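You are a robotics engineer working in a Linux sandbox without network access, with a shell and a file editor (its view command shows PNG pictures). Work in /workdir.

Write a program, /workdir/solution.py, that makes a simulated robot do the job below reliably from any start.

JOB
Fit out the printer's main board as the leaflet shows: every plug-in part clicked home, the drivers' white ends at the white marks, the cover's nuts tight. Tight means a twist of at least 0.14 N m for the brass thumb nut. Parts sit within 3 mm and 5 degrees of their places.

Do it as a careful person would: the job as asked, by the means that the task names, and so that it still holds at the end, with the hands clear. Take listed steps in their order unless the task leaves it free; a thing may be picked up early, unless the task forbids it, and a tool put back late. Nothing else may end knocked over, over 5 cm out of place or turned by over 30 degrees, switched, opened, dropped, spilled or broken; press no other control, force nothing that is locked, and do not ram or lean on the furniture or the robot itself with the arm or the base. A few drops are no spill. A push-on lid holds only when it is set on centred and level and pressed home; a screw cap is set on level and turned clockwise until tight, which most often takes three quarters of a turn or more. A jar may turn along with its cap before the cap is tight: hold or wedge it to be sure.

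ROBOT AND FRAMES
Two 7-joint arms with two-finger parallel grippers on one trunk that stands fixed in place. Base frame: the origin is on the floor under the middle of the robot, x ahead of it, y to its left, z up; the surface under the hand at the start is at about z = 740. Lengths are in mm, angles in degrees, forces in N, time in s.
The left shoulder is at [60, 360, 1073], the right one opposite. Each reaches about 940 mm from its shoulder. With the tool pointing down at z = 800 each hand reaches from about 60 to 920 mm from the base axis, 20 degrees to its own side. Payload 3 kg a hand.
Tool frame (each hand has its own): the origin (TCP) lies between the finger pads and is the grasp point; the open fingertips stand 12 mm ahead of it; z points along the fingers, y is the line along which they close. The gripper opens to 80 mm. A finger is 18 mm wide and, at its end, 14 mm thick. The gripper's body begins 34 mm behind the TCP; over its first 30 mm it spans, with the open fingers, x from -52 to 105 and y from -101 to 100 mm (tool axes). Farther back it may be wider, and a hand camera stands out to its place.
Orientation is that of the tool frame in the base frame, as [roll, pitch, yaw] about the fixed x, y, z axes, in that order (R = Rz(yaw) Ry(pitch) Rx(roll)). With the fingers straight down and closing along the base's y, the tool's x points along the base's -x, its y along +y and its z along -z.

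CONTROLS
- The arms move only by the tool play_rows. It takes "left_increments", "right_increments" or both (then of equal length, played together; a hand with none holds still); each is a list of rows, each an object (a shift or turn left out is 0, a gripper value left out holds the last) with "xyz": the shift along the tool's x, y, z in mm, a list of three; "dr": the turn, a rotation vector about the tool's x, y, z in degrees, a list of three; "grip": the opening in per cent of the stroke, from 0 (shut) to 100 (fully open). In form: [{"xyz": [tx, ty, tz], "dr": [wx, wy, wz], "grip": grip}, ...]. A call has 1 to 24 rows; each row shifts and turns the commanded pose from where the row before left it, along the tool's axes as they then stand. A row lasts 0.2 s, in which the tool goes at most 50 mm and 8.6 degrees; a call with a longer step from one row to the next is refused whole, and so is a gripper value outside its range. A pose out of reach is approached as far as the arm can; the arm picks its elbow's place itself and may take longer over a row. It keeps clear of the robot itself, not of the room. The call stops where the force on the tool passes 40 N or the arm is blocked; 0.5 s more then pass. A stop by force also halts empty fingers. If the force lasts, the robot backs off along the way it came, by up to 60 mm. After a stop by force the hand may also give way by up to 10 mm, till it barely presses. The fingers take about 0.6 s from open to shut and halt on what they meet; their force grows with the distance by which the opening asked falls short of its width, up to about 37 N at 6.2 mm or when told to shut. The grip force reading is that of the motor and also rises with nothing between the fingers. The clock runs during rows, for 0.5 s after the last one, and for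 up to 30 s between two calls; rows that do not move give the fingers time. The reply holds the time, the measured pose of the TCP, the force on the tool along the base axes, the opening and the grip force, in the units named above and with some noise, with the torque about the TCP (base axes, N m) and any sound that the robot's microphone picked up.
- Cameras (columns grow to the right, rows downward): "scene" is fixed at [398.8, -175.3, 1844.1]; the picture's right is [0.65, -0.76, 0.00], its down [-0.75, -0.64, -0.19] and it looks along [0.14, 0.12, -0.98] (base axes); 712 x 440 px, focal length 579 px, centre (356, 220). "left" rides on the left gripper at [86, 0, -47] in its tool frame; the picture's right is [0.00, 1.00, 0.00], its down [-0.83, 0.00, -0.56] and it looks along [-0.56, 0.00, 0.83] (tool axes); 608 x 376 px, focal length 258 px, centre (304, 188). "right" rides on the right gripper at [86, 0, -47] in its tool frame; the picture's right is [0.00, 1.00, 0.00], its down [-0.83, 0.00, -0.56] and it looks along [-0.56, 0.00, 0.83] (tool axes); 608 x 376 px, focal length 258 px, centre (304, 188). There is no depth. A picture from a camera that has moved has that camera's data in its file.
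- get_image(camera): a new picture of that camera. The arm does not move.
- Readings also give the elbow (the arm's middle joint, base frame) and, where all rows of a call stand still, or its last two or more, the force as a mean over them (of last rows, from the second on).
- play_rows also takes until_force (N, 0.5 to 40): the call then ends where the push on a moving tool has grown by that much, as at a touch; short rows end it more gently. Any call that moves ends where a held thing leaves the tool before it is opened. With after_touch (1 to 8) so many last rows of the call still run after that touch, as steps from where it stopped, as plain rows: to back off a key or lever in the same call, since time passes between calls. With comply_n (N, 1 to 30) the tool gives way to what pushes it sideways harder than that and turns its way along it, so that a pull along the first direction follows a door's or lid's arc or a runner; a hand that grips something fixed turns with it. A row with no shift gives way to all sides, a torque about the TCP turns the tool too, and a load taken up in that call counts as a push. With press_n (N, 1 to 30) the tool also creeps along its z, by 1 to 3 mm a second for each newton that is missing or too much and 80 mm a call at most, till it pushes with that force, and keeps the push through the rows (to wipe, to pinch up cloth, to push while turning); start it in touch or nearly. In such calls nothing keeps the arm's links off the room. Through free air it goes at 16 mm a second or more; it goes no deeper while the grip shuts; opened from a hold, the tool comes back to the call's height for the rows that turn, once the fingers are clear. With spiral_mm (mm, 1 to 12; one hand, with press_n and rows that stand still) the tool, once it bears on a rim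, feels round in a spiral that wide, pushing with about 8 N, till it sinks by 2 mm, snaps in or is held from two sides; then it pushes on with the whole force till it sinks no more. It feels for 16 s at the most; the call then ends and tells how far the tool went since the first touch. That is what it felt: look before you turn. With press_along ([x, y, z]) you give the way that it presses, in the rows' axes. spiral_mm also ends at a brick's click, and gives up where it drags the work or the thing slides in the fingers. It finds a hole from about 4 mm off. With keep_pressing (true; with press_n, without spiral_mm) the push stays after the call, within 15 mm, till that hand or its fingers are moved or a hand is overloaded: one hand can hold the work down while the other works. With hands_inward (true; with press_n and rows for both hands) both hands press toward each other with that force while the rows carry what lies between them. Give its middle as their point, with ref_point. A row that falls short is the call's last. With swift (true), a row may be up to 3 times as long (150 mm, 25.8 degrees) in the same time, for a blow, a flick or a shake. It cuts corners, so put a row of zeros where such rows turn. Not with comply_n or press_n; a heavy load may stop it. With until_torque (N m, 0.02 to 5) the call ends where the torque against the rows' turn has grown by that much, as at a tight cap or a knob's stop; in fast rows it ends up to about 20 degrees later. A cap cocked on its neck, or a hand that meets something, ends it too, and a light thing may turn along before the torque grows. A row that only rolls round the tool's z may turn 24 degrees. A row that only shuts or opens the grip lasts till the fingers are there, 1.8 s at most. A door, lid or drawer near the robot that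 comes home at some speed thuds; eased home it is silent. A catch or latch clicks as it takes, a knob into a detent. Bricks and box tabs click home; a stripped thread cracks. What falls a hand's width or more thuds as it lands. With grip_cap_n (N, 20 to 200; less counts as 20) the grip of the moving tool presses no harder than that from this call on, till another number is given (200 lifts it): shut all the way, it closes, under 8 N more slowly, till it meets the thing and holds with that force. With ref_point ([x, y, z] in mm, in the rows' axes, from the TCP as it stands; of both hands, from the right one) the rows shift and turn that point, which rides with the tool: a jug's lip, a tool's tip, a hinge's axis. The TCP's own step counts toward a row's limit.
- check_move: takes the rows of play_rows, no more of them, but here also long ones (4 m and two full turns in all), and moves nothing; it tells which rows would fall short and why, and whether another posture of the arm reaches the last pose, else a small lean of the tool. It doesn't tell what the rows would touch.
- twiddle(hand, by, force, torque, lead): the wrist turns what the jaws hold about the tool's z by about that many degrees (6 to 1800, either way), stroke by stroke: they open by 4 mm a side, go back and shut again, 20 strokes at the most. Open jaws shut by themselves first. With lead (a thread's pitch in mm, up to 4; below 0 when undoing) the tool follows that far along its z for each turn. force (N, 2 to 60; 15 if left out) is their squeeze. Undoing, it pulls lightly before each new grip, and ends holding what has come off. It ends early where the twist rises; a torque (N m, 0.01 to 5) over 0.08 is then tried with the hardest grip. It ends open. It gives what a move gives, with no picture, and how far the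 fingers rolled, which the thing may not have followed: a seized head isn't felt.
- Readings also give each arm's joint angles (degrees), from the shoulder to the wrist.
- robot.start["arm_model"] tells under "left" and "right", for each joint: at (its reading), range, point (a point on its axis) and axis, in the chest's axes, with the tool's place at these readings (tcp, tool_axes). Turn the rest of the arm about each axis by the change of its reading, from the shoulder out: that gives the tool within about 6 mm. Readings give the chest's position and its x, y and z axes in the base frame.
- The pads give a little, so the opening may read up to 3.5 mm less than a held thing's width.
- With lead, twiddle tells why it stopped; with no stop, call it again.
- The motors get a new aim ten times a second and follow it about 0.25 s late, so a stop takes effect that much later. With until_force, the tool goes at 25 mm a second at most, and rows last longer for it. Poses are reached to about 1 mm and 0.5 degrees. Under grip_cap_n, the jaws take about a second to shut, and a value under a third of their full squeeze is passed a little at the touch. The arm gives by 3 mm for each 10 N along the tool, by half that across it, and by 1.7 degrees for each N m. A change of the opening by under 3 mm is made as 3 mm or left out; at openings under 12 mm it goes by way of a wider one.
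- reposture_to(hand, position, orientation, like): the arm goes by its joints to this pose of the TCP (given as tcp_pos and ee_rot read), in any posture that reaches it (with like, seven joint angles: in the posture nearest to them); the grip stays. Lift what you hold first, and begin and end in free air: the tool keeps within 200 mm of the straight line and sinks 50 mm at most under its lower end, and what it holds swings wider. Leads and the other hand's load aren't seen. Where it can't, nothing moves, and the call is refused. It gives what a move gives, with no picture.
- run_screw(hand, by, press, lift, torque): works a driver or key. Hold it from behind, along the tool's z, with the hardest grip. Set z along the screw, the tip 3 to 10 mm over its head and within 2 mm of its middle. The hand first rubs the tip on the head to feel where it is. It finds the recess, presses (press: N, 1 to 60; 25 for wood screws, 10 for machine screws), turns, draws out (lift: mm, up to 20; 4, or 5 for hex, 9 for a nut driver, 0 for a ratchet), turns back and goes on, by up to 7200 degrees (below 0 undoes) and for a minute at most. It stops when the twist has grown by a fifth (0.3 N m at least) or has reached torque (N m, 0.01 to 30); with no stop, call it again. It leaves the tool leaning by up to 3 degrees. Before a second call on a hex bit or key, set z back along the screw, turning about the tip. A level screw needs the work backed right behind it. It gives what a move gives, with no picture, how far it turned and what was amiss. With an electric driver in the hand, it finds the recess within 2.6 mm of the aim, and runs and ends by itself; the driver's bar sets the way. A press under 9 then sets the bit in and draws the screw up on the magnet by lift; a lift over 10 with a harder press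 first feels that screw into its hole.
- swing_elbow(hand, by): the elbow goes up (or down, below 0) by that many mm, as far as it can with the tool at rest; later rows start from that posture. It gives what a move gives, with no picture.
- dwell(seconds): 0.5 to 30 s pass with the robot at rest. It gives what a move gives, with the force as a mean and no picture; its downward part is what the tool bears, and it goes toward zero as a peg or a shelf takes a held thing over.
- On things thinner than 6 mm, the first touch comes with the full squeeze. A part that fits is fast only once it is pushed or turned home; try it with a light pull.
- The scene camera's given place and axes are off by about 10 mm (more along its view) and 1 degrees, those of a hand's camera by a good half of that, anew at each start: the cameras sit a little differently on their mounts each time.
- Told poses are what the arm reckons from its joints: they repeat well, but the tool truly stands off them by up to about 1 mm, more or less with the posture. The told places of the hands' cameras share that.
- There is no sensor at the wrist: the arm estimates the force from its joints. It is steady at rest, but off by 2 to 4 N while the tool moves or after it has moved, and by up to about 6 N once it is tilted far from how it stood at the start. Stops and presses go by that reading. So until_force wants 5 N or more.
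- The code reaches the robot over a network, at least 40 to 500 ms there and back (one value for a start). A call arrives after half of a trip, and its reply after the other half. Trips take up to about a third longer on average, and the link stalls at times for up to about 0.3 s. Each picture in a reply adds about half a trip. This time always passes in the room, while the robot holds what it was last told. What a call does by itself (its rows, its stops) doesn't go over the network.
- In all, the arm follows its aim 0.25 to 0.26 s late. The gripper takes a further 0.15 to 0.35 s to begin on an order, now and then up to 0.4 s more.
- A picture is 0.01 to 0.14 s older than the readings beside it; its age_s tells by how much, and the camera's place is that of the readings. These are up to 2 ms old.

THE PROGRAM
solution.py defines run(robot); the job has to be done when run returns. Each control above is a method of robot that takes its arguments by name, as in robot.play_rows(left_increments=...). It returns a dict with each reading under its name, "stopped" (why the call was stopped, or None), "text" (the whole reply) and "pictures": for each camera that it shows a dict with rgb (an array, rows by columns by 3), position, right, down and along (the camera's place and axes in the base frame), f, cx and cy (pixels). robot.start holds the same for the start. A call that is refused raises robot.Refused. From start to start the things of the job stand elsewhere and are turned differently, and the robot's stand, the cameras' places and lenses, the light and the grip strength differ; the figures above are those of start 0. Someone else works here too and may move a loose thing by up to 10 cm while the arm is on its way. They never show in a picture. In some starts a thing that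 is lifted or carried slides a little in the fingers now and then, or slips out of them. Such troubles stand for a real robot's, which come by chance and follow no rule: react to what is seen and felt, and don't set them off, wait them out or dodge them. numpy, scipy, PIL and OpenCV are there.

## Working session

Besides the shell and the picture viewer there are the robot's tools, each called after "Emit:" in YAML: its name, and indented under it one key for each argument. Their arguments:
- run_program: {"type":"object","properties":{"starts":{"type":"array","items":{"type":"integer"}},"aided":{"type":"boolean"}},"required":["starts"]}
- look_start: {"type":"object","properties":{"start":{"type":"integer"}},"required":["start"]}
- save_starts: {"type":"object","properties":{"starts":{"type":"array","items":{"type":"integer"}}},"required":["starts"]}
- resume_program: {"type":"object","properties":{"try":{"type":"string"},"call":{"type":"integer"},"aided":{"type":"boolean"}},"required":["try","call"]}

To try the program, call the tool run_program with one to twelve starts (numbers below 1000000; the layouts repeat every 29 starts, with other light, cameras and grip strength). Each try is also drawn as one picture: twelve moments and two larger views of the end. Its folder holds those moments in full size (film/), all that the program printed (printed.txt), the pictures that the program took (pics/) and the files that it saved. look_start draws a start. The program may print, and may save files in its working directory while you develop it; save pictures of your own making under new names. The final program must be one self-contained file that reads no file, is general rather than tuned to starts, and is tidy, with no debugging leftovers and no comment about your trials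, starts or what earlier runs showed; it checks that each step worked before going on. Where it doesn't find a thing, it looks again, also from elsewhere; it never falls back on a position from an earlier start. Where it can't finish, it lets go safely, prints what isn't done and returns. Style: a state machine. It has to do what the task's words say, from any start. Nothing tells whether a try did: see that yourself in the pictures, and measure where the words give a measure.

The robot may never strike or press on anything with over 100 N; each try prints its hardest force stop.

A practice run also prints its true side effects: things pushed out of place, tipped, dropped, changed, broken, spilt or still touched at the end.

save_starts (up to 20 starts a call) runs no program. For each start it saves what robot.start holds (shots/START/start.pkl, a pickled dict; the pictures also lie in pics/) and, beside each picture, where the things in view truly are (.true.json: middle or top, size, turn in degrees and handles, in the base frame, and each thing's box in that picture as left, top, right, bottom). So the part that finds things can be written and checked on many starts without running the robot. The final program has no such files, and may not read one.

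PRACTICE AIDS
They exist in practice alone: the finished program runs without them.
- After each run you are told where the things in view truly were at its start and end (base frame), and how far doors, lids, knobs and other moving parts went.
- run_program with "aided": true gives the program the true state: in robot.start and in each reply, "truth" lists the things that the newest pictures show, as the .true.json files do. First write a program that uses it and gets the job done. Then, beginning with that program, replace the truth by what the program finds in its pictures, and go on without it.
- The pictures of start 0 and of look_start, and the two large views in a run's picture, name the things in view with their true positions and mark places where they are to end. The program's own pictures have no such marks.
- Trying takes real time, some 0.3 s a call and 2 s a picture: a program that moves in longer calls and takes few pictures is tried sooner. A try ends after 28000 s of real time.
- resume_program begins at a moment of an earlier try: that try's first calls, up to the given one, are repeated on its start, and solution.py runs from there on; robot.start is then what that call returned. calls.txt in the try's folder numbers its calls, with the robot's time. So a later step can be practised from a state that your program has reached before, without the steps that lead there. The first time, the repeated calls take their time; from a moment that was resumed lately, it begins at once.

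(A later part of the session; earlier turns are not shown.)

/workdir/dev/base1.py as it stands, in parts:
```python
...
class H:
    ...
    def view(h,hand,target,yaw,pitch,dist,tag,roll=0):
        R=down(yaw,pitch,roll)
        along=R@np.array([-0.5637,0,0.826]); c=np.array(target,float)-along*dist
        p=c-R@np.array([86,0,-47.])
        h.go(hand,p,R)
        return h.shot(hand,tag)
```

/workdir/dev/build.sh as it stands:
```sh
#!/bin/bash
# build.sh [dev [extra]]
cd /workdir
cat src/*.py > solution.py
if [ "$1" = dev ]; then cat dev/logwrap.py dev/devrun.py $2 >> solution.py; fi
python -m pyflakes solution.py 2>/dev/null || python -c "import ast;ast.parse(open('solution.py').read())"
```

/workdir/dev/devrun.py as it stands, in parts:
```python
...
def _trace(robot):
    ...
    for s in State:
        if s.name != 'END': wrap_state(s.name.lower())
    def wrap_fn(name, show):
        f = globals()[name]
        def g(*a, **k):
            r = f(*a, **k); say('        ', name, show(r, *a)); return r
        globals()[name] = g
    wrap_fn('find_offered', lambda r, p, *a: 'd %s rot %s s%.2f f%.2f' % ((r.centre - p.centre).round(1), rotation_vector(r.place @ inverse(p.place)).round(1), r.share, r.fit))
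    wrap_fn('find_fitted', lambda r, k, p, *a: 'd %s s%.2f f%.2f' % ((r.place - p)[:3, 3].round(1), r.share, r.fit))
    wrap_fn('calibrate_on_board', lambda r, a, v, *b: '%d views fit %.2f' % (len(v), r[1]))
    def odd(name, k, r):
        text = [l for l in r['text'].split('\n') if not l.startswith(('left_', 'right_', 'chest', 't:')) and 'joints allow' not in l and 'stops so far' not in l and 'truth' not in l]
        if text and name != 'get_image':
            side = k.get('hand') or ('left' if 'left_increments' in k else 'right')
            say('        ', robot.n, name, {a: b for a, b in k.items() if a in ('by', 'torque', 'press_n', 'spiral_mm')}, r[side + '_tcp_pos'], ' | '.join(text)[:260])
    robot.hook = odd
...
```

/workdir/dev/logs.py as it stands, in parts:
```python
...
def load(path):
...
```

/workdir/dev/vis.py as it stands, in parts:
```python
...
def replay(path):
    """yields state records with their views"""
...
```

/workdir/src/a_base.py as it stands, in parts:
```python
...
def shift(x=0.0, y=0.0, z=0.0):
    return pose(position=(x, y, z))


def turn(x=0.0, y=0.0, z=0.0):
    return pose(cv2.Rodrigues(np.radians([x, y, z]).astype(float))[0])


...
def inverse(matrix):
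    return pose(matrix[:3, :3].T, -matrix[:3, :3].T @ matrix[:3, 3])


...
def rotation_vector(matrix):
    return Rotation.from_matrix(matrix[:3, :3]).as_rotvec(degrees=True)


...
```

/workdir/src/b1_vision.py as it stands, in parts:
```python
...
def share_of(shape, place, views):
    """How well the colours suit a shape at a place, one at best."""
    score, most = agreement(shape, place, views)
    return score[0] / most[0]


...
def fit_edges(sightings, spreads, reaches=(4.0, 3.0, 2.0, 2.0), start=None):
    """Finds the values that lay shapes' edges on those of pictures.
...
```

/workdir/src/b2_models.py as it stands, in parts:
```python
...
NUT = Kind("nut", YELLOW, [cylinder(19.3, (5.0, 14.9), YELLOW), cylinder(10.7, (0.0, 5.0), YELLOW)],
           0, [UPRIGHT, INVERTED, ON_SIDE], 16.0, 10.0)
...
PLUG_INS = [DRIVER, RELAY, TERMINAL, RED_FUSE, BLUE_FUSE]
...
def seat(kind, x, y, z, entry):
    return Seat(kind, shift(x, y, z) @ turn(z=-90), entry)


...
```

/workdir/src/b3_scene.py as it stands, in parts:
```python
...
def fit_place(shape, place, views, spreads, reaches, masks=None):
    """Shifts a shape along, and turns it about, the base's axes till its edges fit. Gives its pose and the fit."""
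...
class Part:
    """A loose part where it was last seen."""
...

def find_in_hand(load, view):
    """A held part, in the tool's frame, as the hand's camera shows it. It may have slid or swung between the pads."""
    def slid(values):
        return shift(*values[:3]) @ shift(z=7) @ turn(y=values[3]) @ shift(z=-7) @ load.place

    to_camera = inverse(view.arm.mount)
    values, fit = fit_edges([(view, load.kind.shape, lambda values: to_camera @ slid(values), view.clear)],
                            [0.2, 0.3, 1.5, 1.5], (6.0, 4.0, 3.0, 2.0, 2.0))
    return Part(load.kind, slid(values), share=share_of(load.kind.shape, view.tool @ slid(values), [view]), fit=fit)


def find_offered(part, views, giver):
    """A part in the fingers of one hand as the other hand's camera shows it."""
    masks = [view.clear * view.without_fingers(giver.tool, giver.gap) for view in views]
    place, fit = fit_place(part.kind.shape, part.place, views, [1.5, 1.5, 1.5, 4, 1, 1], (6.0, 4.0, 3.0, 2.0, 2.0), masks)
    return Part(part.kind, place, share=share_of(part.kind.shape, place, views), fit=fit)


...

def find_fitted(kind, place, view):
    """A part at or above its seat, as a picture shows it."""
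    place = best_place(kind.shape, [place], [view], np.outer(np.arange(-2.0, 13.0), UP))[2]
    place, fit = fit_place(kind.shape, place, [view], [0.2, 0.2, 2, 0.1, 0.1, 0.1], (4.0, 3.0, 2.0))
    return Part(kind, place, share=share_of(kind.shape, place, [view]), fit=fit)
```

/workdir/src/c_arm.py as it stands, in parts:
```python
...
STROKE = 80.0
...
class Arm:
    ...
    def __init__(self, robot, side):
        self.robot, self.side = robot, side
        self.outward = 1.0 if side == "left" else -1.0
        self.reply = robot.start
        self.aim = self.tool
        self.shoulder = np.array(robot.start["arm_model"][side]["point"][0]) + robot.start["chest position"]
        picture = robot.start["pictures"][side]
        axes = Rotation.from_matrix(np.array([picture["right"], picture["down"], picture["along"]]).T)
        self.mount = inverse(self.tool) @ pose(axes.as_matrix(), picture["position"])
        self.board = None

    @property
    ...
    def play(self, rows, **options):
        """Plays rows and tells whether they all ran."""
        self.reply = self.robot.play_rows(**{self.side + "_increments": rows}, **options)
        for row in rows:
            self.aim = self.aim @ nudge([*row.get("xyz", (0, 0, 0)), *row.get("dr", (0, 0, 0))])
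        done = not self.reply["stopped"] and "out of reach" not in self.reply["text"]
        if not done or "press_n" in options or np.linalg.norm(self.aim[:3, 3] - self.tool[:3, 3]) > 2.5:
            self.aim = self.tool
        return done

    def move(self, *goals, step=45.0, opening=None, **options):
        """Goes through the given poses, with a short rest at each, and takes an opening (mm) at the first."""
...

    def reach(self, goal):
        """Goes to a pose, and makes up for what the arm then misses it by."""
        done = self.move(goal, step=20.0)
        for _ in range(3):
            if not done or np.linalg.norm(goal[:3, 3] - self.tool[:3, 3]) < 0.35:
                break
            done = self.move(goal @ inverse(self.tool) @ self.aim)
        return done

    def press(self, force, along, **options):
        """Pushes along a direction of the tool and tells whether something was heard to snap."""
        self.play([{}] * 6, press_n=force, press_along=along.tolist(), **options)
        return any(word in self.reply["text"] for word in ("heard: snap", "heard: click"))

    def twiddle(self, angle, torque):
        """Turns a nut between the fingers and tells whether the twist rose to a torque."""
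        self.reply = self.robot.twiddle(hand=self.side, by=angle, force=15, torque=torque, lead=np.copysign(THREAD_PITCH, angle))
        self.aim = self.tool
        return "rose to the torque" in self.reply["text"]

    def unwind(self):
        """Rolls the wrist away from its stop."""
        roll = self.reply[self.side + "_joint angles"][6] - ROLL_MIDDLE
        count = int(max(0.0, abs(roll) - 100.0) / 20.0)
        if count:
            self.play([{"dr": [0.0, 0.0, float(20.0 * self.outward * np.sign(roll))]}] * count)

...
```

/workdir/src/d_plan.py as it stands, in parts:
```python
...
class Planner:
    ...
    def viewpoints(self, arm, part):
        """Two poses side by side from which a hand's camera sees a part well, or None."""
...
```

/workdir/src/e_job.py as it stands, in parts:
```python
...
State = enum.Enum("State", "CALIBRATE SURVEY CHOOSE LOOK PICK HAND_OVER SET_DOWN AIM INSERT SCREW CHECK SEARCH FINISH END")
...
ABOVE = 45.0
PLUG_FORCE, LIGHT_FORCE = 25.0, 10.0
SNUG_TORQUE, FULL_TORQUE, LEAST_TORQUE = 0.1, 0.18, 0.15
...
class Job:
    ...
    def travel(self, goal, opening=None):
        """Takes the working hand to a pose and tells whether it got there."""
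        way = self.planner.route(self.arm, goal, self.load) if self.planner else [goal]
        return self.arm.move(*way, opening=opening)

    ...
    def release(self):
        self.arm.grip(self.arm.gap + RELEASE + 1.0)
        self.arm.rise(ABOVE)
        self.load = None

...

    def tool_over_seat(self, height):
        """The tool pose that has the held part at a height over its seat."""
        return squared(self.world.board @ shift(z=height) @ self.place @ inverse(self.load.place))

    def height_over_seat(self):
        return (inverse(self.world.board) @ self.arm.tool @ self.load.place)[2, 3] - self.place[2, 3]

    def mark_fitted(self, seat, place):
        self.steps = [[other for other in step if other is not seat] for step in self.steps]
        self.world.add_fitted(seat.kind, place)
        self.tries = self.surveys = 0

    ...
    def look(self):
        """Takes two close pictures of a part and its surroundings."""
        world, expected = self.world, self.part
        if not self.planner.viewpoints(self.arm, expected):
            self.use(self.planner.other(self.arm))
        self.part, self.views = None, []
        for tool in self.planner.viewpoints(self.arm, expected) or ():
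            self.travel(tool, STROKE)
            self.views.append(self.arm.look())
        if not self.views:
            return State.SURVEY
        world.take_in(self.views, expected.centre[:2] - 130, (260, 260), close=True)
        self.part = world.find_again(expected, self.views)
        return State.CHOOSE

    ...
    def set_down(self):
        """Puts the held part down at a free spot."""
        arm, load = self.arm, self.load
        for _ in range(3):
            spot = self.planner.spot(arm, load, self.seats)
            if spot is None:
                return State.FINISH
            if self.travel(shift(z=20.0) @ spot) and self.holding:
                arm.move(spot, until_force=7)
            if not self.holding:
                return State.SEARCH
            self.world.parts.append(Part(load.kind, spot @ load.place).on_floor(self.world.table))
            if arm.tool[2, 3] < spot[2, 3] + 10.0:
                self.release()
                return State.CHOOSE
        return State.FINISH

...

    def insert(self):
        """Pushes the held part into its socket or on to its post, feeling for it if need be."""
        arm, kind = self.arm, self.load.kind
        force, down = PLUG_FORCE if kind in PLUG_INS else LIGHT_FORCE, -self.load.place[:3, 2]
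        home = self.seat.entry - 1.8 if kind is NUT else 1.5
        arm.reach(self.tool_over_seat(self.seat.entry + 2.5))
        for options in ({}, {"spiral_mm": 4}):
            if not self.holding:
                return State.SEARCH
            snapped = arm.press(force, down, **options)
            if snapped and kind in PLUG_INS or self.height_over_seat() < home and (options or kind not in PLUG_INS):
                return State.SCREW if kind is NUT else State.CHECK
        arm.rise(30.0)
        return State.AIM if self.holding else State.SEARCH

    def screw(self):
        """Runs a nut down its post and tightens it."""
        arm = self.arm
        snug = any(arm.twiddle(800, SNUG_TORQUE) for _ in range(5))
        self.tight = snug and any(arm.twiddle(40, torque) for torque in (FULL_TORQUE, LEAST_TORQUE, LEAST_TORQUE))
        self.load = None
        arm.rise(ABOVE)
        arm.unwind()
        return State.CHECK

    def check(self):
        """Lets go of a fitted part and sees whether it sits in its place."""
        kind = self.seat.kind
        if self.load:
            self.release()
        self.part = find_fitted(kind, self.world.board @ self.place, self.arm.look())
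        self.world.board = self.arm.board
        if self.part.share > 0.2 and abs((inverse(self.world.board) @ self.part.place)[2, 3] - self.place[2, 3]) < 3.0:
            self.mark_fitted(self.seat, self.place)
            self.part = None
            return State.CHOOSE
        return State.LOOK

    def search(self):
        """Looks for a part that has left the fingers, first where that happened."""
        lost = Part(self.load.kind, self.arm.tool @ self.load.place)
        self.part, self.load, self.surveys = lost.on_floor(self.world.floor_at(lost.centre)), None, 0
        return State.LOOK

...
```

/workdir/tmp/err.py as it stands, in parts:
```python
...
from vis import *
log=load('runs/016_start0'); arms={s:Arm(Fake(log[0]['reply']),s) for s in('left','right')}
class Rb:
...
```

```bash
cd /workdir; export OMP_NUM_THREADS=1 OPENBLAS_NUM_THREADS=1; cat > dev/ed.py <<'EOF'
def sub(path, old, new, count=1):
    path='/workdir/'+path; s=open(path).read(); assert s.count(old)>=1, (path, old); open(path,'w').write(s.replace(old,new,count))
def between(path, start, end, new):
    path='/workdir/'+path; s=open(path).read(); a=s.index(start); b=s.index(end,a+1) if end else len(s); open(path,'w').write(s[:a]+new+s[b:])
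EOF
python - <<'EOF'
import sys; sys.path.insert(0,'dev')
from ed import *
p='src/b3_scene.py'
between(p,'def find_in_hand(','def find_offered(','''def find_in_hand(load, view):
    """A held part, in the tool's frame, as the hand's camera shows it. It may have slid or swung between the pads."""
    kind, to_camera = load.kind, inverse(view.arm.mount)

    def fitted(slide, swing, spreads):
        def slid(values):
            return shift(*values[:3]) @ shift(z=7) @ turn(y=swing + values[3]) @ shift(z=slide - 7) @ load.place

        values, fit = fit_edges([(view, kind.shape, lambda values: to_camera @ slid(values), view.clear)], spreads)
        return Part(kind, slid(values), share=share_of(kind.shape, view.tool @ slid(values), [view]), fit=fit)

    options = [(fitted(slide, 0, [0.01, 0.3, 1.5, 0.01]), 0.1 * (slide != 0)) for slide in (0, -3, 3, 6, 9)]
    options += [(fitted(slide, swing, [0.3, 0.3, 2, 4]), 0.25) for slide in (0, 4) for swing in (-25, -10, 10, 25)]
    return max(options, key=lambda option: option[0].fit + option[0].share - option[1])[0]


''')
between(p,'def find_fitted(',None,'''def find_fitted(kind, place, views):
    """A part at or above its seat, as pictures show it."""
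    options = []
    for rise in (0, 4, 7, 10):
        found, fit = fit_place(kind.shape, shift(z=rise) @ place, views, [0.3, 0.3, 0.7, 0.1, 0.1, 0.1], (3.0, 2.0, 2.0))
        options.append((Part(kind, found, share=share_of(kind.shape, found, views), fit=fit), 0.15 * (rise != 0)))
    return max(options, key=lambda option: option[0].fit + option[0].share - option[1])[0]
''')
p='src/c_arm.py'
sub(p,'''        for _ in range(3):
            if not done or np.linalg.norm(goal[:3, 3] - self.tool[:3, 3]) < 0.35:
                break
            done = self.move(goal @ inverse(self.tool) @ self.aim)
''','''        for _ in range(2):
            miss = goal[:3, 3] - self.tool[:3, 3]
            if done and np.linalg.norm(miss) > 0.6:
                done = self.move(shift(*0.8 * miss) @ self.aim)
''')
sub(p,'''def reach(self, goal):''','''def reach(self, goal, **options):''')
sub(p,'self.move(goal, step=20.0)','self.move(goal, step=20.0, **options)')
sub(p,'''        """Pushes along a direction of the tool and tells whether something was heard to snap."""
        self.play([{}] * 6, press_n=force, press_along=along.tolist(), **options)
        return any(word in self.reply["text"] for word in ("heard: snap", "heard: click"))
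''','''        """Pushes along a direction of the tool."""
        self.play([{}] * 6, press_n=force, press_along=along.tolist(), **options)
''')
sub(p,'''        done = not self.reply["stopped"] and''','''        self.snapped |= any(sound in self.reply["text"] for sound in ("snap", "click"))
        done = not self.reply["stopped"] and''')
sub(p,'''        self.board = None
''','''        self.board = None       # the board's pose as this arm reckons it
        self.snapped = False    # whether something was heard to click home
''')
p='src/e_job.py'
between(p,'    def insert(self):','    def search(self):','''    def insert(self):
        """Pushes the held part into its socket or on to its post, feeling for it if need be."""
        arm, kind = self.arm, self.load.kind
        force, down = PLUG_FORCE if kind in PLUG_INS else LIGHT_FORCE, -self.load.place[:3, 2]

        def home():
            if kind in PLUG_INS:
                return arm.snapped
            return self.height_over_seat() < (self.seat.entry - 1.8 if kind is NUT else 1.5)

        arm.snapped = False
        if arm.reach(self.tool_over_seat(self.seat.entry + 2.5), until_force=8):
            arm.move(shift(z=-self.seat.entry - 4.0) @ arm.aim, until_force=7)
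        for options in ({}, {"spiral_mm": 4}):
            if self.holding and (not home() or kind in PLUG_INS and not options):
                arm.press(force, down, **options)
        if not self.holding:
            return State.SEARCH
        if home():
            return State.SCREW if kind is NUT else State.CHECK
        arm.rise(30.0)
        return State.AIM if self.holding else State.SEARCH

    def screw(self):
        """Runs a nut down its post and tightens it."""
        arm = self.arm
        snug = any(arm.twiddle(800, SNUG_TORQUE) for _ in range(5))
        self.tight = snug and any(arm.twiddle(40, torque) for torque in (FULL_TORQUE, LEAST_TORQUE, LEAST_TORQUE))
        self.load = None
        arm.rise(ABOVE)
        arm.unwind()
        return State.CHECK

    def check(self):
        """Lets go of a fitted part and sees whether it sits in its place, in doubt from further sides."""
        kind, seated = self.seat.kind, self.world.board @ self.place

        def in_place(part):
            return part.share > 0.2 and part.fit > 0.2 and abs(part.place[2, 3] - seated[2, 3]) < 2.5

        if self.load:
            self.release()
        self.views = [self.arm.look()]
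        part = find_fitted(kind, seated, self.views)
        if not in_place(part):
            self.views += self.close_views(part)
            part = find_fitted(kind, seated, self.views)
        self.world.board = self.arm.board
        if in_place(part):
            self.mark_fitted(self.seat, self.place)
            return State.CHOOSE
        self.part = part
        if part.share > 0.4 and part.fit > 0.3:
            self.world.parts.append(part)
            return State.CHOOSE
        return State.LOOK

''')
sub(p,'''        self.part, self.views = None, []
        for tool in self.planner.viewpoints(self.arm, expected) or ():
            self.travel(tool, STROKE)
            self.views.append(self.arm.look())
''','''        self.part, self.views = None, self.close_views(expected)
''')
sub(p,'''    def tool_over_seat(''','''    def close_views(self, part):
        views = []
        for tool in self.planner.viewpoints(self.arm, part) or ():
            self.travel(tool, STROKE)
            views.append(self.arm.look())
        return views

    def tool_over_seat(''')
sub(p,'''            self.arm.rise(ABOVE)
        self.load = None''' if False else '''        self.arm.rise(ABOVE)
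        self.load = None''','''        self.arm.reach(shift(z=ABOVE) @ self.arm.tool) if False else self.arm.rise(ABOVE)
        self.load = None''' if False else '''        self.arm.rise(ABOVE)
        self.load = None''')
sub('dev/devrun.py',"    wrap_fn('find_fitted'","    wrap_fn('find_fitted'")
EOF
cat > tmp/v2.py <<'EOF'
import sys; sys.path.insert(0,'dev')
from vis import *
R=replay('runs/016_start0')
for r in R:
    if r['state']=='check':
        v=r['views'][0]; k=r['load'].kind; P=r['board']@r['place']; t=time.time(); f=find_fitted(k,P,[v]); print(k.name,(f.place-P)[:3,3],'%.2f %.2f %.2fs'%(f.share,f.fit,time.time()-t))
for r in [r for r in R if r['state']=='aim'][:11]:
        v=r['views'][0]; l=r['load']; t=time.time(); f=find_in_hand(l,v); print(l.kind.name,(f.place-l.place)[:3,3],rotation_vector(f.place@inverse(l.place)),'%.2f %.2f %.2fs'%(f.share,f.fit,time.time()-t))
EOF
python tmp/v2.py; dev/build.sh dev
```

```text
driver [-0.3  -0.09  0.39] 0.93 0.50 0.05s
driver [-0.07 -0.04  0.11] 0.82 0.34 0.04s
driver [ 0.2  -0.05  0.32] 0.81 0.45 0.04s
driver [-0.23 -0.18  0.31] 0.81 0.44 0.04s
driver [-0.34 -0.    0.18] 0.98 0.73 0.04s
relay [ 0.05 -0.15  0.2 ] 0.89 0.70 0.04s
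blue fuse [-0.36  0.04  0.11] 0.81 0.46 0.05s
red fuse [ 0.16 -0.2  -0.33] 0.79 0.54 0.05s
terminal block [ 0.04 -0.03  0.13] 0.93 0.41 0.05s
driver [ 0.   -0.14 -0.64] [ 0. -0.  0.] 0.86 0.61 0.11s
driver [-0.   -0.21 -0.16] [-0.  0.  0.] 0.92 0.54 0.11s
driver [-0.   -0.17 -0.59] [-0.  0.  0.] 0.85 0.55 0.13s
driver [-0.   -0.16  0.41] [ 0. -0.  0.] 0.83 0.42 0.09s
driver [-0.   -0.23 -0.96] [-0. -0. -0.] 0.78 0.61 0.09s
relay [-0.   -0.01 -0.96] [-0.  0.  0.] 0.98 0.78 0.07s
blue fuse [ 0.   -0.08  0.26] [ 0.  0. -0.] 0.75 0.68 0.07s
red fuse [0.   0.13 0.63] [0. 0. 0.] 0.66 0.63 0.07s
terminal block [ 0.    0.05 -0.47] [ 0. -0.  0.] 0.89 0.47 0.06s
terminal block [ 0.    0.17 -0.32] [0. 0. 0.] 0.89 0.65 0.07s
terminal block [ 0.    0.23 -0.57] [-0. -0. -0.] 0.90 0.63 0.07s
```

Emit:
run_program:
  starts: [0,1,2,3]
  aided: true

```text
start 0: the program ran to its end; ended at 999 s after 543 calls; force stops 1, the hardest at 40 N; side effects: none; picture: runs/017_start0/film.png
truly, at the start (base frame, mm): spacer sleeve middle [739.0, -41.0, 760.0], turned -103.0 degrees; spacer sleeve middle [814.0, 14.0, 760.0], turned -5.0 degrees; spacer sleeve middle [444.0, -50.0, 760.0], turned 152.0 degrees; spacer sleeve middle [517.0, -114.0, 760.0], turned -98.0 degrees; fan cover middle [710.0, -392.0, 752.0], turned 63.0 degrees; motor driver middle [375.0, 191.0, 751.0], turned 35.0 degrees; motor driver middle [648.0, 139.0, 751.0], turned -103.0 degrees; motor driver middle [644.0, 84.0, 751.0], turned 100.0 degrees; motor driver middle [484.0, -19.0, 751.0], turned 89.0 degrees; motor driver middle [519.0, -65.0, 751.0], turned 22.0 degrees; terminal block middle [519.0, -426.0, 751.0], turned 171.0 degrees; terminal block middle [561.0, -252.0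, 751.0], turned 0.0 degrees; red fuse middle [513.0, 241.0, 743.0], turned 0.0 degrees; blue fuse middle [787.0, -88.0, 743.0], turned -93.0 degrees; yellow relay middle [481.0, -138.0, 753.0], turned 2.0 degrees; brass thumb nut middle [512.0, 133.0, 748.0], turned 129.0 degrees
truly, at the end (base frame, mm): spacer sleeve middle [739.0, -41.0, 760.0], turned -103.0 degrees; spacer sleeve middle [814.0, 14.0, 760.0], turned -5.0 degrees; spacer sleeve middle [680.0, -195.0, 776.0], turned 71.0 degrees; spacer sleeve middle [580.0, -195.0, 776.0], turned 106.0 degrees; fan cover middle [710.0, -392.0, 752.0], turned 63.0 degrees; motor driver middle [650.0, -64.0, 767.0], turned -90.0 degrees; motor driver middle [650.0, -92.0, 767.0], turned -89.0 degrees; motor driver middle [650.0, -148.0, 767.0], turned -90.0 degrees; motor driver middle [650.0, -176.0, 767.0], turned -90.0 degrees; motor driver middle [650.0, -120.0, 767.0], turned -90.0 degrees; terminal block middle [602.0, -96.0, 768.0], turned -90.0 degrees; terminal block middle [602.0, -68.0, 768.0], turned 90.0 degrees; red fuse middle [602.0, -123.0, 766.0], turned -90.0 degrees; blue fuse middle [602.0, -142.0, 766.0], turned -90.0 degrees; yellow relay middle [602.0, -170.0, 769.0], turned -90.0 degrees; brass thumb nut middle [512.0, 133.0, 748.0], turned 129.0 degrees
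Not done: 2 x sleeve
Not done: 1 x cover
Not done: 4 x nut
real 715 cpu 162 calls 543

start 1: the program ran to its end; ended at 2109 s after 697 calls; force stops 3, the hardest at 44 N; side effects: none; picture: runs/017_start1/film.png
truly, at the start (base frame, mm): spacer sleeve middle [846.0, 213.0, 760.0], turned -10.0 degrees; spacer sleeve middle [470.0, 134.0, 760.0], turned 122.0 degrees; spacer sleeve middle [514.0, -206.0, 760.0], turned 47.0 degrees; spacer sleeve middle [763.0, -120.0, 760.0], turned 80.0 degrees; fan cover middle [710.0, -409.0, 752.0], turned 172.0 degrees; motor driver middle [455.0, 246.0, 751.0], turned -16.0 degrees; motor driver middle [390.0, 95.0, 751.0], turned 91.0 degrees; motor driver middle [566.0, 94.0, 751.0], turned 151.0 degrees; motor driver middle [460.0, -53.0, 751.0], turned 140.0 degrees; motor driver middle [411.0, -117.0, 751.0], turned 153.0 degrees; terminal block middle [604.0, -230.0, 751.0], turned 45.0 degrees; terminal block middle [526.0, -167.0, 751.0], turned 178.0 degrees; red fuse middle [552.0, 292.0, 743.0], turned -111.0 degrees; blue fuse middle [587.0, 168.0, 743.0], turned -38.0 degrees; yellow relay middle [520.0, -408.0, 753.0], turned 171.0 degrees; brass thumb nut middle [528.0, 204.0, 748.0], turned 73.0 degrees
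truly, at the end (base frame, mm): spacer sleeve middle [680.0, -45.0, 776.0], turned 30.0 degrees; spacer sleeve middle [580.0, -44.0, 776.0], turned 56.0 degrees; spacer sleeve middle [681.0, -195.0, 776.0], turned -177.0 degrees; spacer sleeve middle [580.0, -195.0, 776.0], turned -81.0 degrees; fan cover middle [630.0, -120.0, 808.0], turned -90.0 degrees; motor driver middle [650.0, -64.0, 767.0], turned -90.0 degrees; motor driver middle [650.0, -120.0, 767.0], turned -90.0 degrees; motor driver middle [650.0, -92.0, 767.0], turned -90.0 degrees; motor driver middle [650.0, -148.0, 767.0], turned -90.0 degrees; motor driver middle [650.0, -176.0, 767.0], turned -90.0 degrees; terminal block middle [602.0, -96.0, 768.0], turned 89.0 degrees; terminal block middle [602.0, -68.0, 768.0], turned -90.0 degrees; red fuse middle [602.0, -123.0, 766.0], turned -90.0 degrees; blue fuse middle [602.0, -142.0, 766.0], turned -90.0 degrees; yellow relay middle [602.0, -170.0, 769.0], turned -90.0 degrees; brass thumb nut middle [580.0, -195.0, 808.0], turned 73.0 degrees
real 1823 cpu 94 calls 697

start 2: the program ran to its end; ended at 929 s after 448 calls; force stops 0; side effects: none; picture: runs/017_start2/film.png
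truly, at the start (base frame, mm): spacer sleeve middle [770.0, 265.0, 760.0], turned -28.0 degrees; spacer sleeve middle [754.0, -225.0, 760.0], turned 143.0 degrees; spacer sleeve middle [522.0, 71.0, 760.0], turned -19.0 degrees; spacer sleeve middle [594.0, 68.0, 760.0], turned -19.0 degrees; fan cover middle [604.0, -384.0, 752.0], turned 88.0 degrees; motor driver middle [548.0, 244.0, 751.0], turned -126.0 degrees; motor driver middle [580.0, 168.0, 751.0], turned 114.0 degrees; motor driver middle [445.0, 86.0, 751.0], turned -87.0 degrees; motor driver middle [514.0, -11.0, 751.0], turned 87.0 degrees; motor driver middle [422.0, -8.0, 751.0], turned -137.0 degrees; terminal block middle [463.0, -268.0, 751.0], turned 163.0 degrees; terminal block middle [521.0, -111.0, 751.0], turned 93.0 degrees; red fuse middle [754.0, 82.0, 749.0], turned 24.0 degrees; blue fuse middle [571.0, 0.0, 743.0], turned 147.0 degrees; yellow relay middle [468.0, -78.0, 753.0], turned -149.0 degrees; brass thumb nut middle [603.0, 244.0, 748.0], turned -74.0 degrees
truly, at the end (base frame, mm): spacer sleeve middle [754.0, -225.0, 760.0], turned 143.0 degrees; spacer sleeve middle [522.0, 71.0, 760.0], turned -19.0 degrees; fan cover middle [604.0, -384.0, 752.0], turned 88.0 degrees; motor driver middle [650.0, -92.0, 767.0], turned -90.0 degrees; motor driver middle [650.0, -120.0, 767.0], turned -90.0 degrees; motor driver middle [650.0, -64.0, 767.0], turned -90.0 degrees; motor driver middle [650.0, -148.0, 767.0], turned -90.0 degrees; motor driver middle [650.0, -176.0, 767.0], turned -90.0 degrees; terminal block middle [463.0, -268.0, 751.0], turned 163.0 degrees; terminal block middle [521.0, -111.0, 751.0], turned 93.0 degrees; red fuse middle [754.0, 82.0, 749.0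], turned 24.0 degrees; blue fuse middle [466.0, -25.0, 743.0], turned 80.0 degrees; yellow relay middle [602.0, -170.0, 769.0], turned -90.0 degrees; brass thumb nut middle [527.0, 27.0, 748.0], turned -97.0 degrees; brass thumb nut middle [654.0, 38.0, 748.0], turned -1.0 degrees; new pinion middle [590.0, -640.0, 753.0], turned -78.0 degrees
Not done: 1 x blue fuse
Not done: 1 x red fuse
Not done: 2 x terminal block
Not done: 4 x sleeve
Not done: 1 x cover
Not done: 4 x nut
real 575 cpu 56 calls 448

start 3: the program ran to its end; ended at 1850 s after 576 calls; force stops 0; side effects: none; picture: runs/017_start3/film.png
truly, at the start (base frame, mm): spacer sleeve middle [509.0, -74.0, 760.0], turned -64.0 degrees; spacer sleeve middle [517.0, -124.0, 760.0], turned 35.0 degrees; spacer sleeve middle [798.0, -203.0, 760.0], turned 97.0 degrees; spacer sleeve middle [549.0, 71.0, 760.0], turned -177.0 degrees; fan cover middle [674.0, -376.0, 752.0], turned -123.0 degrees; motor driver middle [636.0, 182.0, 751.0], turned 93.0 degrees; motor driver middle [584.0, 59.0, 751.0], turned -1.0 degrees; motor driver middle [401.0, 43.0, 751.0], turned -66.0 degrees; motor driver middle [553.0, 172.0, 751.0], turned 77.0 degrees; motor driver middle [543.0, 20.0, 751.0], turned -69.0 degrees; terminal block middle [328.0, -197.0, 751.0], turned -168.0 degrees; terminal block middle [546.0, -230.0, 751.0], turned 142.0 degrees; red fuse middle [823.0, 217.0, 743.0], turned -24.0 degrees; blue fuse middle [724.0, -109.0, 743.0], turned 177.0 degrees; yellow relay middle [446.0, -206.0, 753.0], turned -179.0 degrees; brass thumb nut middle [694.0, 303.0, 748.0], turned -125.0 degrees
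truly, at the end (base frame, mm): spacer sleeve middle [580.0, -195.0, 776.0], turned 119.0 degrees; spacer sleeve middle [680.0, -195.0, 776.0], turned -28.0 degrees; spacer sleeve middle [680.0, -45.0, 776.0], turned 136.0 degrees; spacer sleeve middle [580.0, -45.0, 776.0], turned -16.0 degrees; fan cover middle [630.0, -120.0, 808.0], turned -90.0 degrees; motor driver middle [650.0, -148.0, 767.0], turned -90.0 degrees; motor driver middle [650.0, -120.0, 767.0], turned -90.0 degrees; motor driver middle [650.0, -64.0, 767.0], turned -90.0 degrees; motor driver middle [650.0, -92.0, 767.0], turned -91.0 degrees; motor driver middle [650.0, -176.0, 767.0], turned -90.0 degrees; terminal block middle [602.0, -68.0, 768.0], turned 90.0 degrees; terminal block middle [602.0, -96.0, 768.0], turned 90.0 degrees; red fuse middle [602.0, -123.0, 765.0], turned -90.0 degrees; blue fuse middle [602.0, -142.0, 765.0], turned 90.0 degrees; yellow relay middle [602.0, -170.0, 769.0], turned 90.0 degrees; brass thumb nut middle [580.0, -195.0, 808.0], turned 101.0 degrees
real 1556 cpu 143 calls 576
```

```bash
cd /workdir; echo == 0; grep -n "sleeve" runs/017_start0/trace.txt | head -3; tail -n 75 runs/017_start0/trace.txt | head -36 | cut -c1-200; echo == 2;  grep -A28 -m1 "blue fuse" runs/017_start2/trace.txt | cut -c1-200
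```

```text
== 0
140: 376 t 664 c 0.9 r choose>LOOK sleeve [444. -49. 759.] TO_SEAT o12 p-0
141: 376 t 671 c 1.0 r look>CHOOSE sleeve [443.7 -49.7 739.6] y-5 t0 s0.88 f0.90
142: 380 t 671 c 0.1 r choose>PICK sleeve [444. -50. 760.] TO_SEAT o12 p0
 466 t 822 c 1.6 r look>CHOOSE sleeve [738.9 -41.2 739.6] y4 t0 s0.99 f0.97
 470 t 822 c 0.1 r choose>PICK sleeve [739. -41. 759.] TO_SEAT o12 p-0
         471 play_rows {} [744.1, -50.2, 847.3] right hand out of reach, approached as far as the arm can: row 4 (row 4: joint 1 at its end (1 is at the shoulder); short by 4.0 mm and 3.0 degrees)
 470 t 826 c 0.0 r pick>LOOK 
         472 play_rows {} [747.4, -52.7, 847.1] right hand out of reach, approached as far as the arm can: row 3 (row 3: joint 1 at its end (1 is at the shoulder); short by 5.0 mm and 4.0 degrees)
         474 play_rows {} [746.6, -52.1, 847.6] right hand out of reach, approached as far as the arm can: row 3 (row 3: joint 1 at its end (1 is at the shoulder); short by 12.0 mm and 6.0 degrees)
 471 t 829 c 1.8 r look>CHOOSE sleeve [739.  -41.1 739.6] y-1 t0 s0.98 f0.99
 475 t 829 c27.7 r choose>LOOK driver [643. -50. 765.] ASIDE o12 p27
 475 t 863 c 0.9 r look>CHOOSE 
 479 t 863 c 0.2 r choose>LOOK sleeve [740. -41. 759.] TO_SEAT o12 p-0
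         480 play_rows {} [673.3, 15.0, 859.6] right hand out of reach, approached as far as the arm can: row 3 (row 3: joint 1 at its end (1 is at the shoulder); short by 4.0 mm and 0.0 degrees)
         482 play_rows {} [705.6, -11.9, 855.6] right hand out of reach, approached as far as the arm can: row 4 (row 4: joint 1 at its end (1 is at the shoulder); short by 33.0 mm and 0.0 degrees)
 479 t 867 c 0.8 r look>CHOOSE sleeve [738.9 -41.  739.6] y5 t0 s0.94 f0.99
 483 t 867 c 0.1 r choose>PICK sleeve [739. -41. 759.] TO_SEAT o12 p-0
         484 play_rows {} [731.6, -37.1, 849.0] right hand out of reach, approached as far as the arm can: row 8 (row 8: joint 1 at its end (1 is at the shoulder); short by 6.0 mm and 6.0 degrees)
 483 t 871 c 0.0 r pick>LOOK 
         485 play_rows {} [731.6, -37.2, 849.0] right hand out of reach, approached as far as the arm can: row 3 (row 3: joint 1 at its end (1 is at the shoulder); short by 15.0 mm and 6.0 degrees)
         487 play_rows {} [736.4, -41.3, 849.2] right hand out of reach, approached as far as the arm can: row 3 (row 3: joint 1 at its end (1 is at the shoulder); short by 11.0 mm and 5.0 degrees)
 484 t 874 c 0.4 r look>CHOOSE sleeve [738.8 -41.2 739.6] y-3 t0 s0.88 f0.96
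 488 t 874 c 0.1 r choose>PICK sleeve [739. -41. 759.] TO_SEAT o12 p-0
         491 play_rows {} [738.0, -43.8, 823.9] right hand out of reach, approached as far as the arm can: row 1 (row 1: joint 1 at its end (1 is at the shoulder); short by 14.0 mm and 1.0 degrees)
 488 t 880 c 0.1 r pick>LOOK 
         493 play_rows {} [742.4, -47.4, 866.6] right hand out of reach, approached as far as the arm can: row 3 (row 3: joint 1 at its end (1 is at the shoulder); short by 10.0 mm and 4.0 degrees)
         495 play_rows {} [742.5, -47.5, 866.8] right hand out of reach, approached as far as the arm can: row 3 (row 3: joint 1 at its end (1 is at the shoulder); short by 18.0 mm and 6.0 degrees)
 492 t 883 c 0.7 r look>CHOOSE sleeve [737.5 -41.2 742.6] y2 t0 s0.83 f0.99
 496 t 883 c 0.1 r choose>PICK sleeve [737. -41. 763.] TO_SEAT o12 p-0
         497 play_rows {} [740.4, -46.4, 855.1] right hand out of reach, approached as far as the arm can: row 11 (row 11: joint 1 at its end (1 is at the shoulder); short by 3.0 mm and 4.0 degrees)
 496 t 888 c 0.0 r pick>LOOK 
         498 play_rows {} [744.7, -51.3, 855.2] right hand out of reach, approached as far as the arm can: row 3 (row 3: joint 1 at its end (1 is at the shoulder); short by 3.0 mm and 3.0 degrees)
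         500 play_rows {} [745.0, -49.9, 855.5] right hand out of reach, approached as far as the arm can: row 3 (row 3: joint 1 at its end (1 is at the shoulder); short by 14.0 mm and 6.0 degrees)
 497 t 891 c 1.7 r look>CHOOSE sleeve [739.  -41.1 739.6] y-1 t0 s0.96 f0.97
 501 t 891 c32.1 r choose>LOOK driver [668. -55. 762.] ASIDE o12 p-14
 501 t 926 c 1.1 r look>CHOOSE 
 505 t 926 c 0.1 r choose>LOOK sleeve [740. -41. 759.] TO_SEAT o12 p-0
         506 play_rows {} [681.8, 8.1, 860.4] right hand out of reach, approached as far as the arm can: row 3 (row 3: joint 1 at its end (1 is at the shoulder); short by 26.0 mm and 0.0 degrees)
         508 play_rows {} [708.6, -15.2, 857.0] right hand out of reach, approached as far as the arm can: row 4 (row 4: joint 1 at its end (1 is at the shoulder); short by 33.0 mm and 0.0 degrees)
== 2
 221 t 408 c 0.5 l choose>LOOK blue fuse [570.   2. 742.] ASIDE o12 p-0
 222 t 456 c 2.0 l look>CHOOSE blue fuse [580.   -6.  742.2] y147 t90 s0.93 f0.80
 226 t 456 c 0.4 l choose>PICK blue fuse [569.   1. 742.] ASIDE o12 p-0
 226 t 472 c 0.2 l pick>SET_DOWN gap 18.2 held [  3.8 -10.   10.9] p-132.7 s1.00 f0.00
         235 play_rows {} [465.4, -19.3, 753.3] stopped in row 2 (left hand): the force on the tool changed by as much as was asked; the commanded pose now lies on the row's line, as far along as the 
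 233 t 481 c 0.1 l set_down>CHOOSE 
 237 t 450 c 0.1 r choose>LOOK blue fuse [461. -20. 742.] TO_OTHER_HAND o12 p-0
 238 t 491 c 1.4 r look>CHOOSE blue fuse [469.  -28.7 742.4] y131 t90 s0.92 f0.82
 242 t 491 c 0.0 r choose>PICK blue fuse [460. -19. 742.] TO_OTHER_HAND o12 p-0
 242 t 507 c 0.2 r pick>HAND_OVER gap 17.6 held [ 3.2 -0.  10.7] p-89.9 s1.00 f0.00
         find_offered d [ 0.  -0.   0.2] rot [-0.2  0.1  0. ] s0.80 f0.68
         find_offered d [-0.  -0.2 -0.1] rot [0.6 0.1 0. ] s0.77 f0.71
 250 t 523 c 0.3 l hand_over>AIM gap 18.0 held [ 0.4  0.  25.7] p0.3 s1.00 f0.00
         262 play_rows {} [573.1, -105.1, 870.2] left hand out of reach, approached as far as the arm can: row 8 (row 8: joint 1 at its end (1 is at the shoulder); short by 18.0 mm and 4.0 degrees)
 261 t 535 c 0.1 l aim>SET_DOWN gap 17.8 held [ 0.4  0.  25.7] p0.3 s1.00 f0.00 seat [-28. -22.] board [0. 0. 0.]
 262 t 543 c 0.1 l set_down>CHOOSE 
 266 t 532 c 0.1 r choose>LOOK blue fuse [466. -19. 753.] TO_SEAT o12 p0
 267 t 553 c 1.3 r look>CHOOSE blue fuse [467.5 -28.1 742.4] y100 t90 s0.91 f0.87
 271 t 553 c 0.0 r choose>PICK blue fuse [465. -15. 742.] TO_OTHER_HAND o12 p-0
 271 t 567 c 0.1 r pick>HAND_OVER gap 17.6 held [ 3.5 -0.  10.1] p-90.1 s1.00 f0.00
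         find_offered d [-0.3  0.1  0.4] rot [-0.8  0.1  0. ] s0.78 f0.62
         find_offered d [ 0.2 -0.6 -0.3] rot [ 1.7  0.1 -0. ] s0.78 f0.63
 278 t 584 c 0.3 l hand_over>AIM gap 18.0 held [ 0.6 -0.  25.8] p0.3 s1.00 f0.00
         291 play_rows {} [571.9, -105.6, 870.7] left hand out of reach, approached as far as the arm can: row 8 (row 8: joint 1 at its end (1 is at the shoulder); short by 18.0 mm and 4.0 degrees)
 290 t 595 c 0.0 l aim>SET_DOWN gap 18.0 held [ 0.6 -0.  25.8] p0.3 s1.00 f0.00 seat [-28. -22.] board [0. 0. 0.]
 291 t 603 c 0.1 l set_down>CHOOSE 
 295 t 592 c 0.1 r choose>LOOK blue fuse [466. -19. 753.] TO_SEAT o12 p0
 296 t 614 c 1.8 r look>CHOOSE blue fuse [463.4 -33.6 742.4] y81 t90 s0.92 f0.90
 300 t 614 c 0.0 r choose>PICK blue fuse [466. -20. 742.] TO_OTHER_HAND o12 p-0
```

```bash
cd /workdir; grep -A70 -m1 "choose>LOOK cover" runs/017_start3/trace.txt | cut -c1-230
```

```text
 440 t 850 c 4.8 r choose>LOOK cover [ 675. -375.  754.] TO_SEAT o12 p-0
 440 t 861 c 0.4 r look>CHOOSE cover [ 674.6 -375.9  739.9] y57 t0 s0.86 f0.73
 444 t 861 c 4.8 r choose>PICK cover [ 675. -376.  753.] TO_SEAT o12 p0
 444 t 880 c 0.2 r pick>AIM gap 39.6 held [ 0.1  0.  21. ] p0.0 s1.00 f0.00
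 452 t 884 c 0.3 r aim>INSERT gap 39.6 held [ 0.1  0.1 21.2] p0.0 s0.99 f0.55 seat [0. 0.] board [-0.1  0.  -0. ]
 454 t 890 c 0.0 r insert>CHECK off [ 0.2  0.5 -0.4]
         find_fitted d [-0.   0.3 -0.3] s0.97 f0.80
 458 t 893 c 0.1 r check>CHOOSE 
 461 t 816 c 1.5 l choose>LOOK nut [520. 134. 750.] TO_SEAT o12 p-0
 462 t 905 c 1.7 l look>CHOOSE nut [519.1 133.8 739.7] y-6 t0 s0.94 f0.74
 466 t 905 c 0.2 l choose>PICK nut [519. 134. 750.] TO_SEAT o12 p0
 466 t 921 c 0.1 l pick>AIM gap 18.3 held [-0.1 -0.  16.1] p0.1 s1.00 f0.00
 474 t 926 c 0.4 l aim>INSERT gap 18.3 held [-0.1 -0.  16. ] p0.1 s1.00 f0.48 seat [-50.  75.] board [0.3 0.  0. ]
         478 play_rows {} [580.0, -45.0, 820.4] stopped in row 1 (left hand): the force on the tool changed by as much as was asked; the commanded pose now lies on the row's line, as far along as the tool got
 476 t 929 c 0.0 l insert>SCREW off [-0.3  0.4  5.5]
         479 twiddle {'by': 800, 'torque': 0.1} [579.9, -45.5, 819.4] fingers rolled: 800.0 | strokes: 6
         480 twiddle {'by': 800, 'torque': 0.1} [579.8, -45.6, 818.9] fingers rolled: 800.0 | strokes: 6
         481 twiddle {'by': 800, 'torque': 0.1} [580.4, -45.4, 819.2] fingers rolled: 572.0 | strokes: 5 | stopped: the twist at the wrist rose to the torque asked for
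         482 twiddle {'by': 40, 'torque': 0.18} [579.9, -45.5, 819.4] fingers rolled: 40.0 | strokes: 1
         483 twiddle {'by': 40, 'torque': 0.15} [580.0, -45.3, 819.5] fingers rolled: 40.0 | strokes: 1
         484 twiddle {'by': 40, 'torque': 0.15} [579.9, -45.6, 819.5] fingers rolled: 40.0 | strokes: 2
 478 t1115 c 0.1 l screw>CHECK 
         find_fitted d [-0.1 -0.1  0.7] s0.94 f0.87
 485 t1115 c 0.1 l check>CHOOSE 
 486 t1115 c 1.2 l choose>LOOK nut [594. 153. 750.] TO_SEAT o12 p-0
 486 t1128 c 1.0 l look>CHOOSE nut [594.8 153.6 738.3] y-2 t1 s0.96 f0.81
 491 t1128 c 0.1 l choose>PICK nut [595. 154. 748.] TO_SEAT o12 p0
 491 t1139 c 0.1 l pick>AIM gap 18.5 held [-0.6 -0.  16.3] p0.1 s1.00 f0.00
 497 t1142 c 0.4 l aim>INSERT gap 18.5 held [-0.6 -0.  16.4] p0.1 s0.98 f0.31 seat [50. 75.] board [-0.2 -0.1 -0. ]
         501 play_rows {} [679.5, -45.6, 820.3] stopped in row 2 (left hand): the force on the tool changed by as much as was asked; the commanded pose now lies on the row's line, as far along as the tool got
 499 t1146 c 0.0 l insert>SCREW off [0.  0.2 5. ]
         502 twiddle {'by': 800, 'torque': 0.1} [680.4, -45.4, 820.0] fingers rolled: 800.0 | strokes: 5
         503 twiddle {'by': 800, 'torque': 0.1} [680.2, -45.2, 819.6] fingers rolled: 800.0 | strokes: 6
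         504 twiddle {'by': 800, 'torque': 0.1} [680.2, -44.9, 819.6] fingers rolled: 571.0 | strokes: 6 | stopped: the twist at the wrist rose to the torque asked for
         505 twiddle {'by': 40, 'torque': 0.18} [680.4, -45.1, 819.7] fingers rolled: 40.0 | strokes: 1
         506 twiddle {'by': 40, 'torque': 0.15} [680.5, -45.3, 819.9] fingers rolled: 40.0 | strokes: 1
         507 twiddle {'by': 40, 'torque': 0.15} [680.2, -45.4, 820.0] fingers rolled: 22.0 | strokes: 2 | stopped: the twist at the wrist rose to the torque asked for
 501 t1324 c 0.1 l screw>CHECK 
         find_fitted d [0.1 0.4 0.5] s0.99 f0.77
 509 t1324 c 0.1 l check>CHOOSE 
 510 t1324 c 1.2 l choose>LOOK nut [694. 302. 750.] TO_SEAT o12 p-0
 510 t1337 c 0.7 l look>CHOOSE nut [693.9 302.6 739.7] y-1 t0 s0.96 f0.84
 515 t1337 c 0.0 l choose>PICK nut [694. 303. 750.] TO_SEAT o12 p-0
 515 t1350 c 0.1 l pick>AIM gap 18.5 held [ 0.6 -0.  15.9] p0.0 s1.00 f0.00
 523 t1355 c 0.4 l aim>INSERT gap 18.5 held [ 0.6  0.  16. ] p0.0 s0.98 f0.45 seat [-50. -75.] board [-0.5  0.2 -0. ]
         527 play_rows {} [579.7, -195.9, 820.4] stopped in row 1 (left hand): the force on the tool changed by as much as was asked; the commanded pose now lies on the row's line, as far along as the tool got
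 525 t1359 c 0.0 l insert>SCREW off [ 0.3 -0.1  5.5]
         528 twiddle {'by': 800, 'torque': 0.1} [580.0, -195.2, 818.7] fingers rolled: 800.0 | strokes: 6
         529 twiddle {'by': 800, 'torque': 0.1} [580.0, -194.8, 817.4] fingers rolled: 800.0 | strokes: 6
         530 twiddle {'by': 800, 'torque': 0.1} [580.2, -195.7, 816.4] fingers rolled: 565.0 | strokes: 6 | stopped: the twist at the wrist rose to the torque asked for
         531 twiddle {'by': 40, 'torque': 0.18} [579.8, -196.1, 816.4] fingers rolled: 40.0 | strokes: 1
         532 twiddle {'by': 40, 'torque': 0.15} [579.4, -196.2, 816.2] fingers rolled: 2.0 | strokes: 2 | stopped: the twist at the wrist rose to the torque asked for
 527 t1536 c 0.1 l screw>CHECK 
         find_fitted d [ 0.2 -0.   0.1] s0.96 f0.83
 533 t1536 c 0.1 l check>CHOOSE 
 534 t 899 c48.2 r choose>LOOK relay [661. -10. 756.] ASIDE o12 p27
 535 t1578 c 0.8 r look>CHOOSE nut [678.6 -14.4 739.9] y-1 t0 s0.67 f0.53
 539 t1578 c15.9 r choose>PICK nut [679. -14. 750.] ASIDE o12 p27
 539 t1609 c 0.2 r pick>SET_DOWN gap 17.4 held [-8.7 -0.  23.1] p27.1 s1.00 f0.00
 547 t1617 c 0.4 r set_down>CHOOSE 
 551 t1617 c 0.3 r choose>LOOK nut [466. -23. 750.] TO_SEAT o12 p-0
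 551 t1624 c 0.9 r look>CHOOSE nut [466.7 -22.1 738.6] y3 t1 s0.98 f0.83
 555 t1624 c 0.1 r choose>PICK nut [467. -22. 749.] TO_SEAT o12 p0
 555 t1636 c 0.1 r pick>AIM gap 18.5 held [-0.1 -0.  15.6] p0.7 s1.00 f0.00
 561 t1640 c 0.4 r aim>INSERT gap 18.5 held [-0.1 -0.  14.9] p0.7 s0.96 f0.42 seat [ 50. -75.] board [-0.1  0.2 -0. ]
         566 play_rows {} [679.9, -194.8, 819.1] stopped in row 2 (right hand): the force on the tool changed by as much as was asked; the commanded pose now lies on the row's line, as far along as the tool got
 563 t1645 c 0.0 r insert>SCREW off [-0.2 -0.   5.1]
         567 twiddle {'by': 800, 'torque': 0.1} [680.0, -194.7, 817.3] fingers rolled: 800.0 | strokes: 6
         568 twiddle {'by': 800, 'torque': 0.1} [680.1, -195.1, 816.7] fingers rolled: 800.0 | strokes: 6
         569 twiddle {'by': 800, 'torque': 0.1} [679.9, -194.6, 815.1] fingers rolled: 607.0 | strokes: 5 | stopped: the twist at the wrist rose to the torque asked for
         570 twiddle {'by': 40, 'torque': 0.18} [679.9, -194.2, 815.0] fingers rolled: 40.0 | strokes: 1
```

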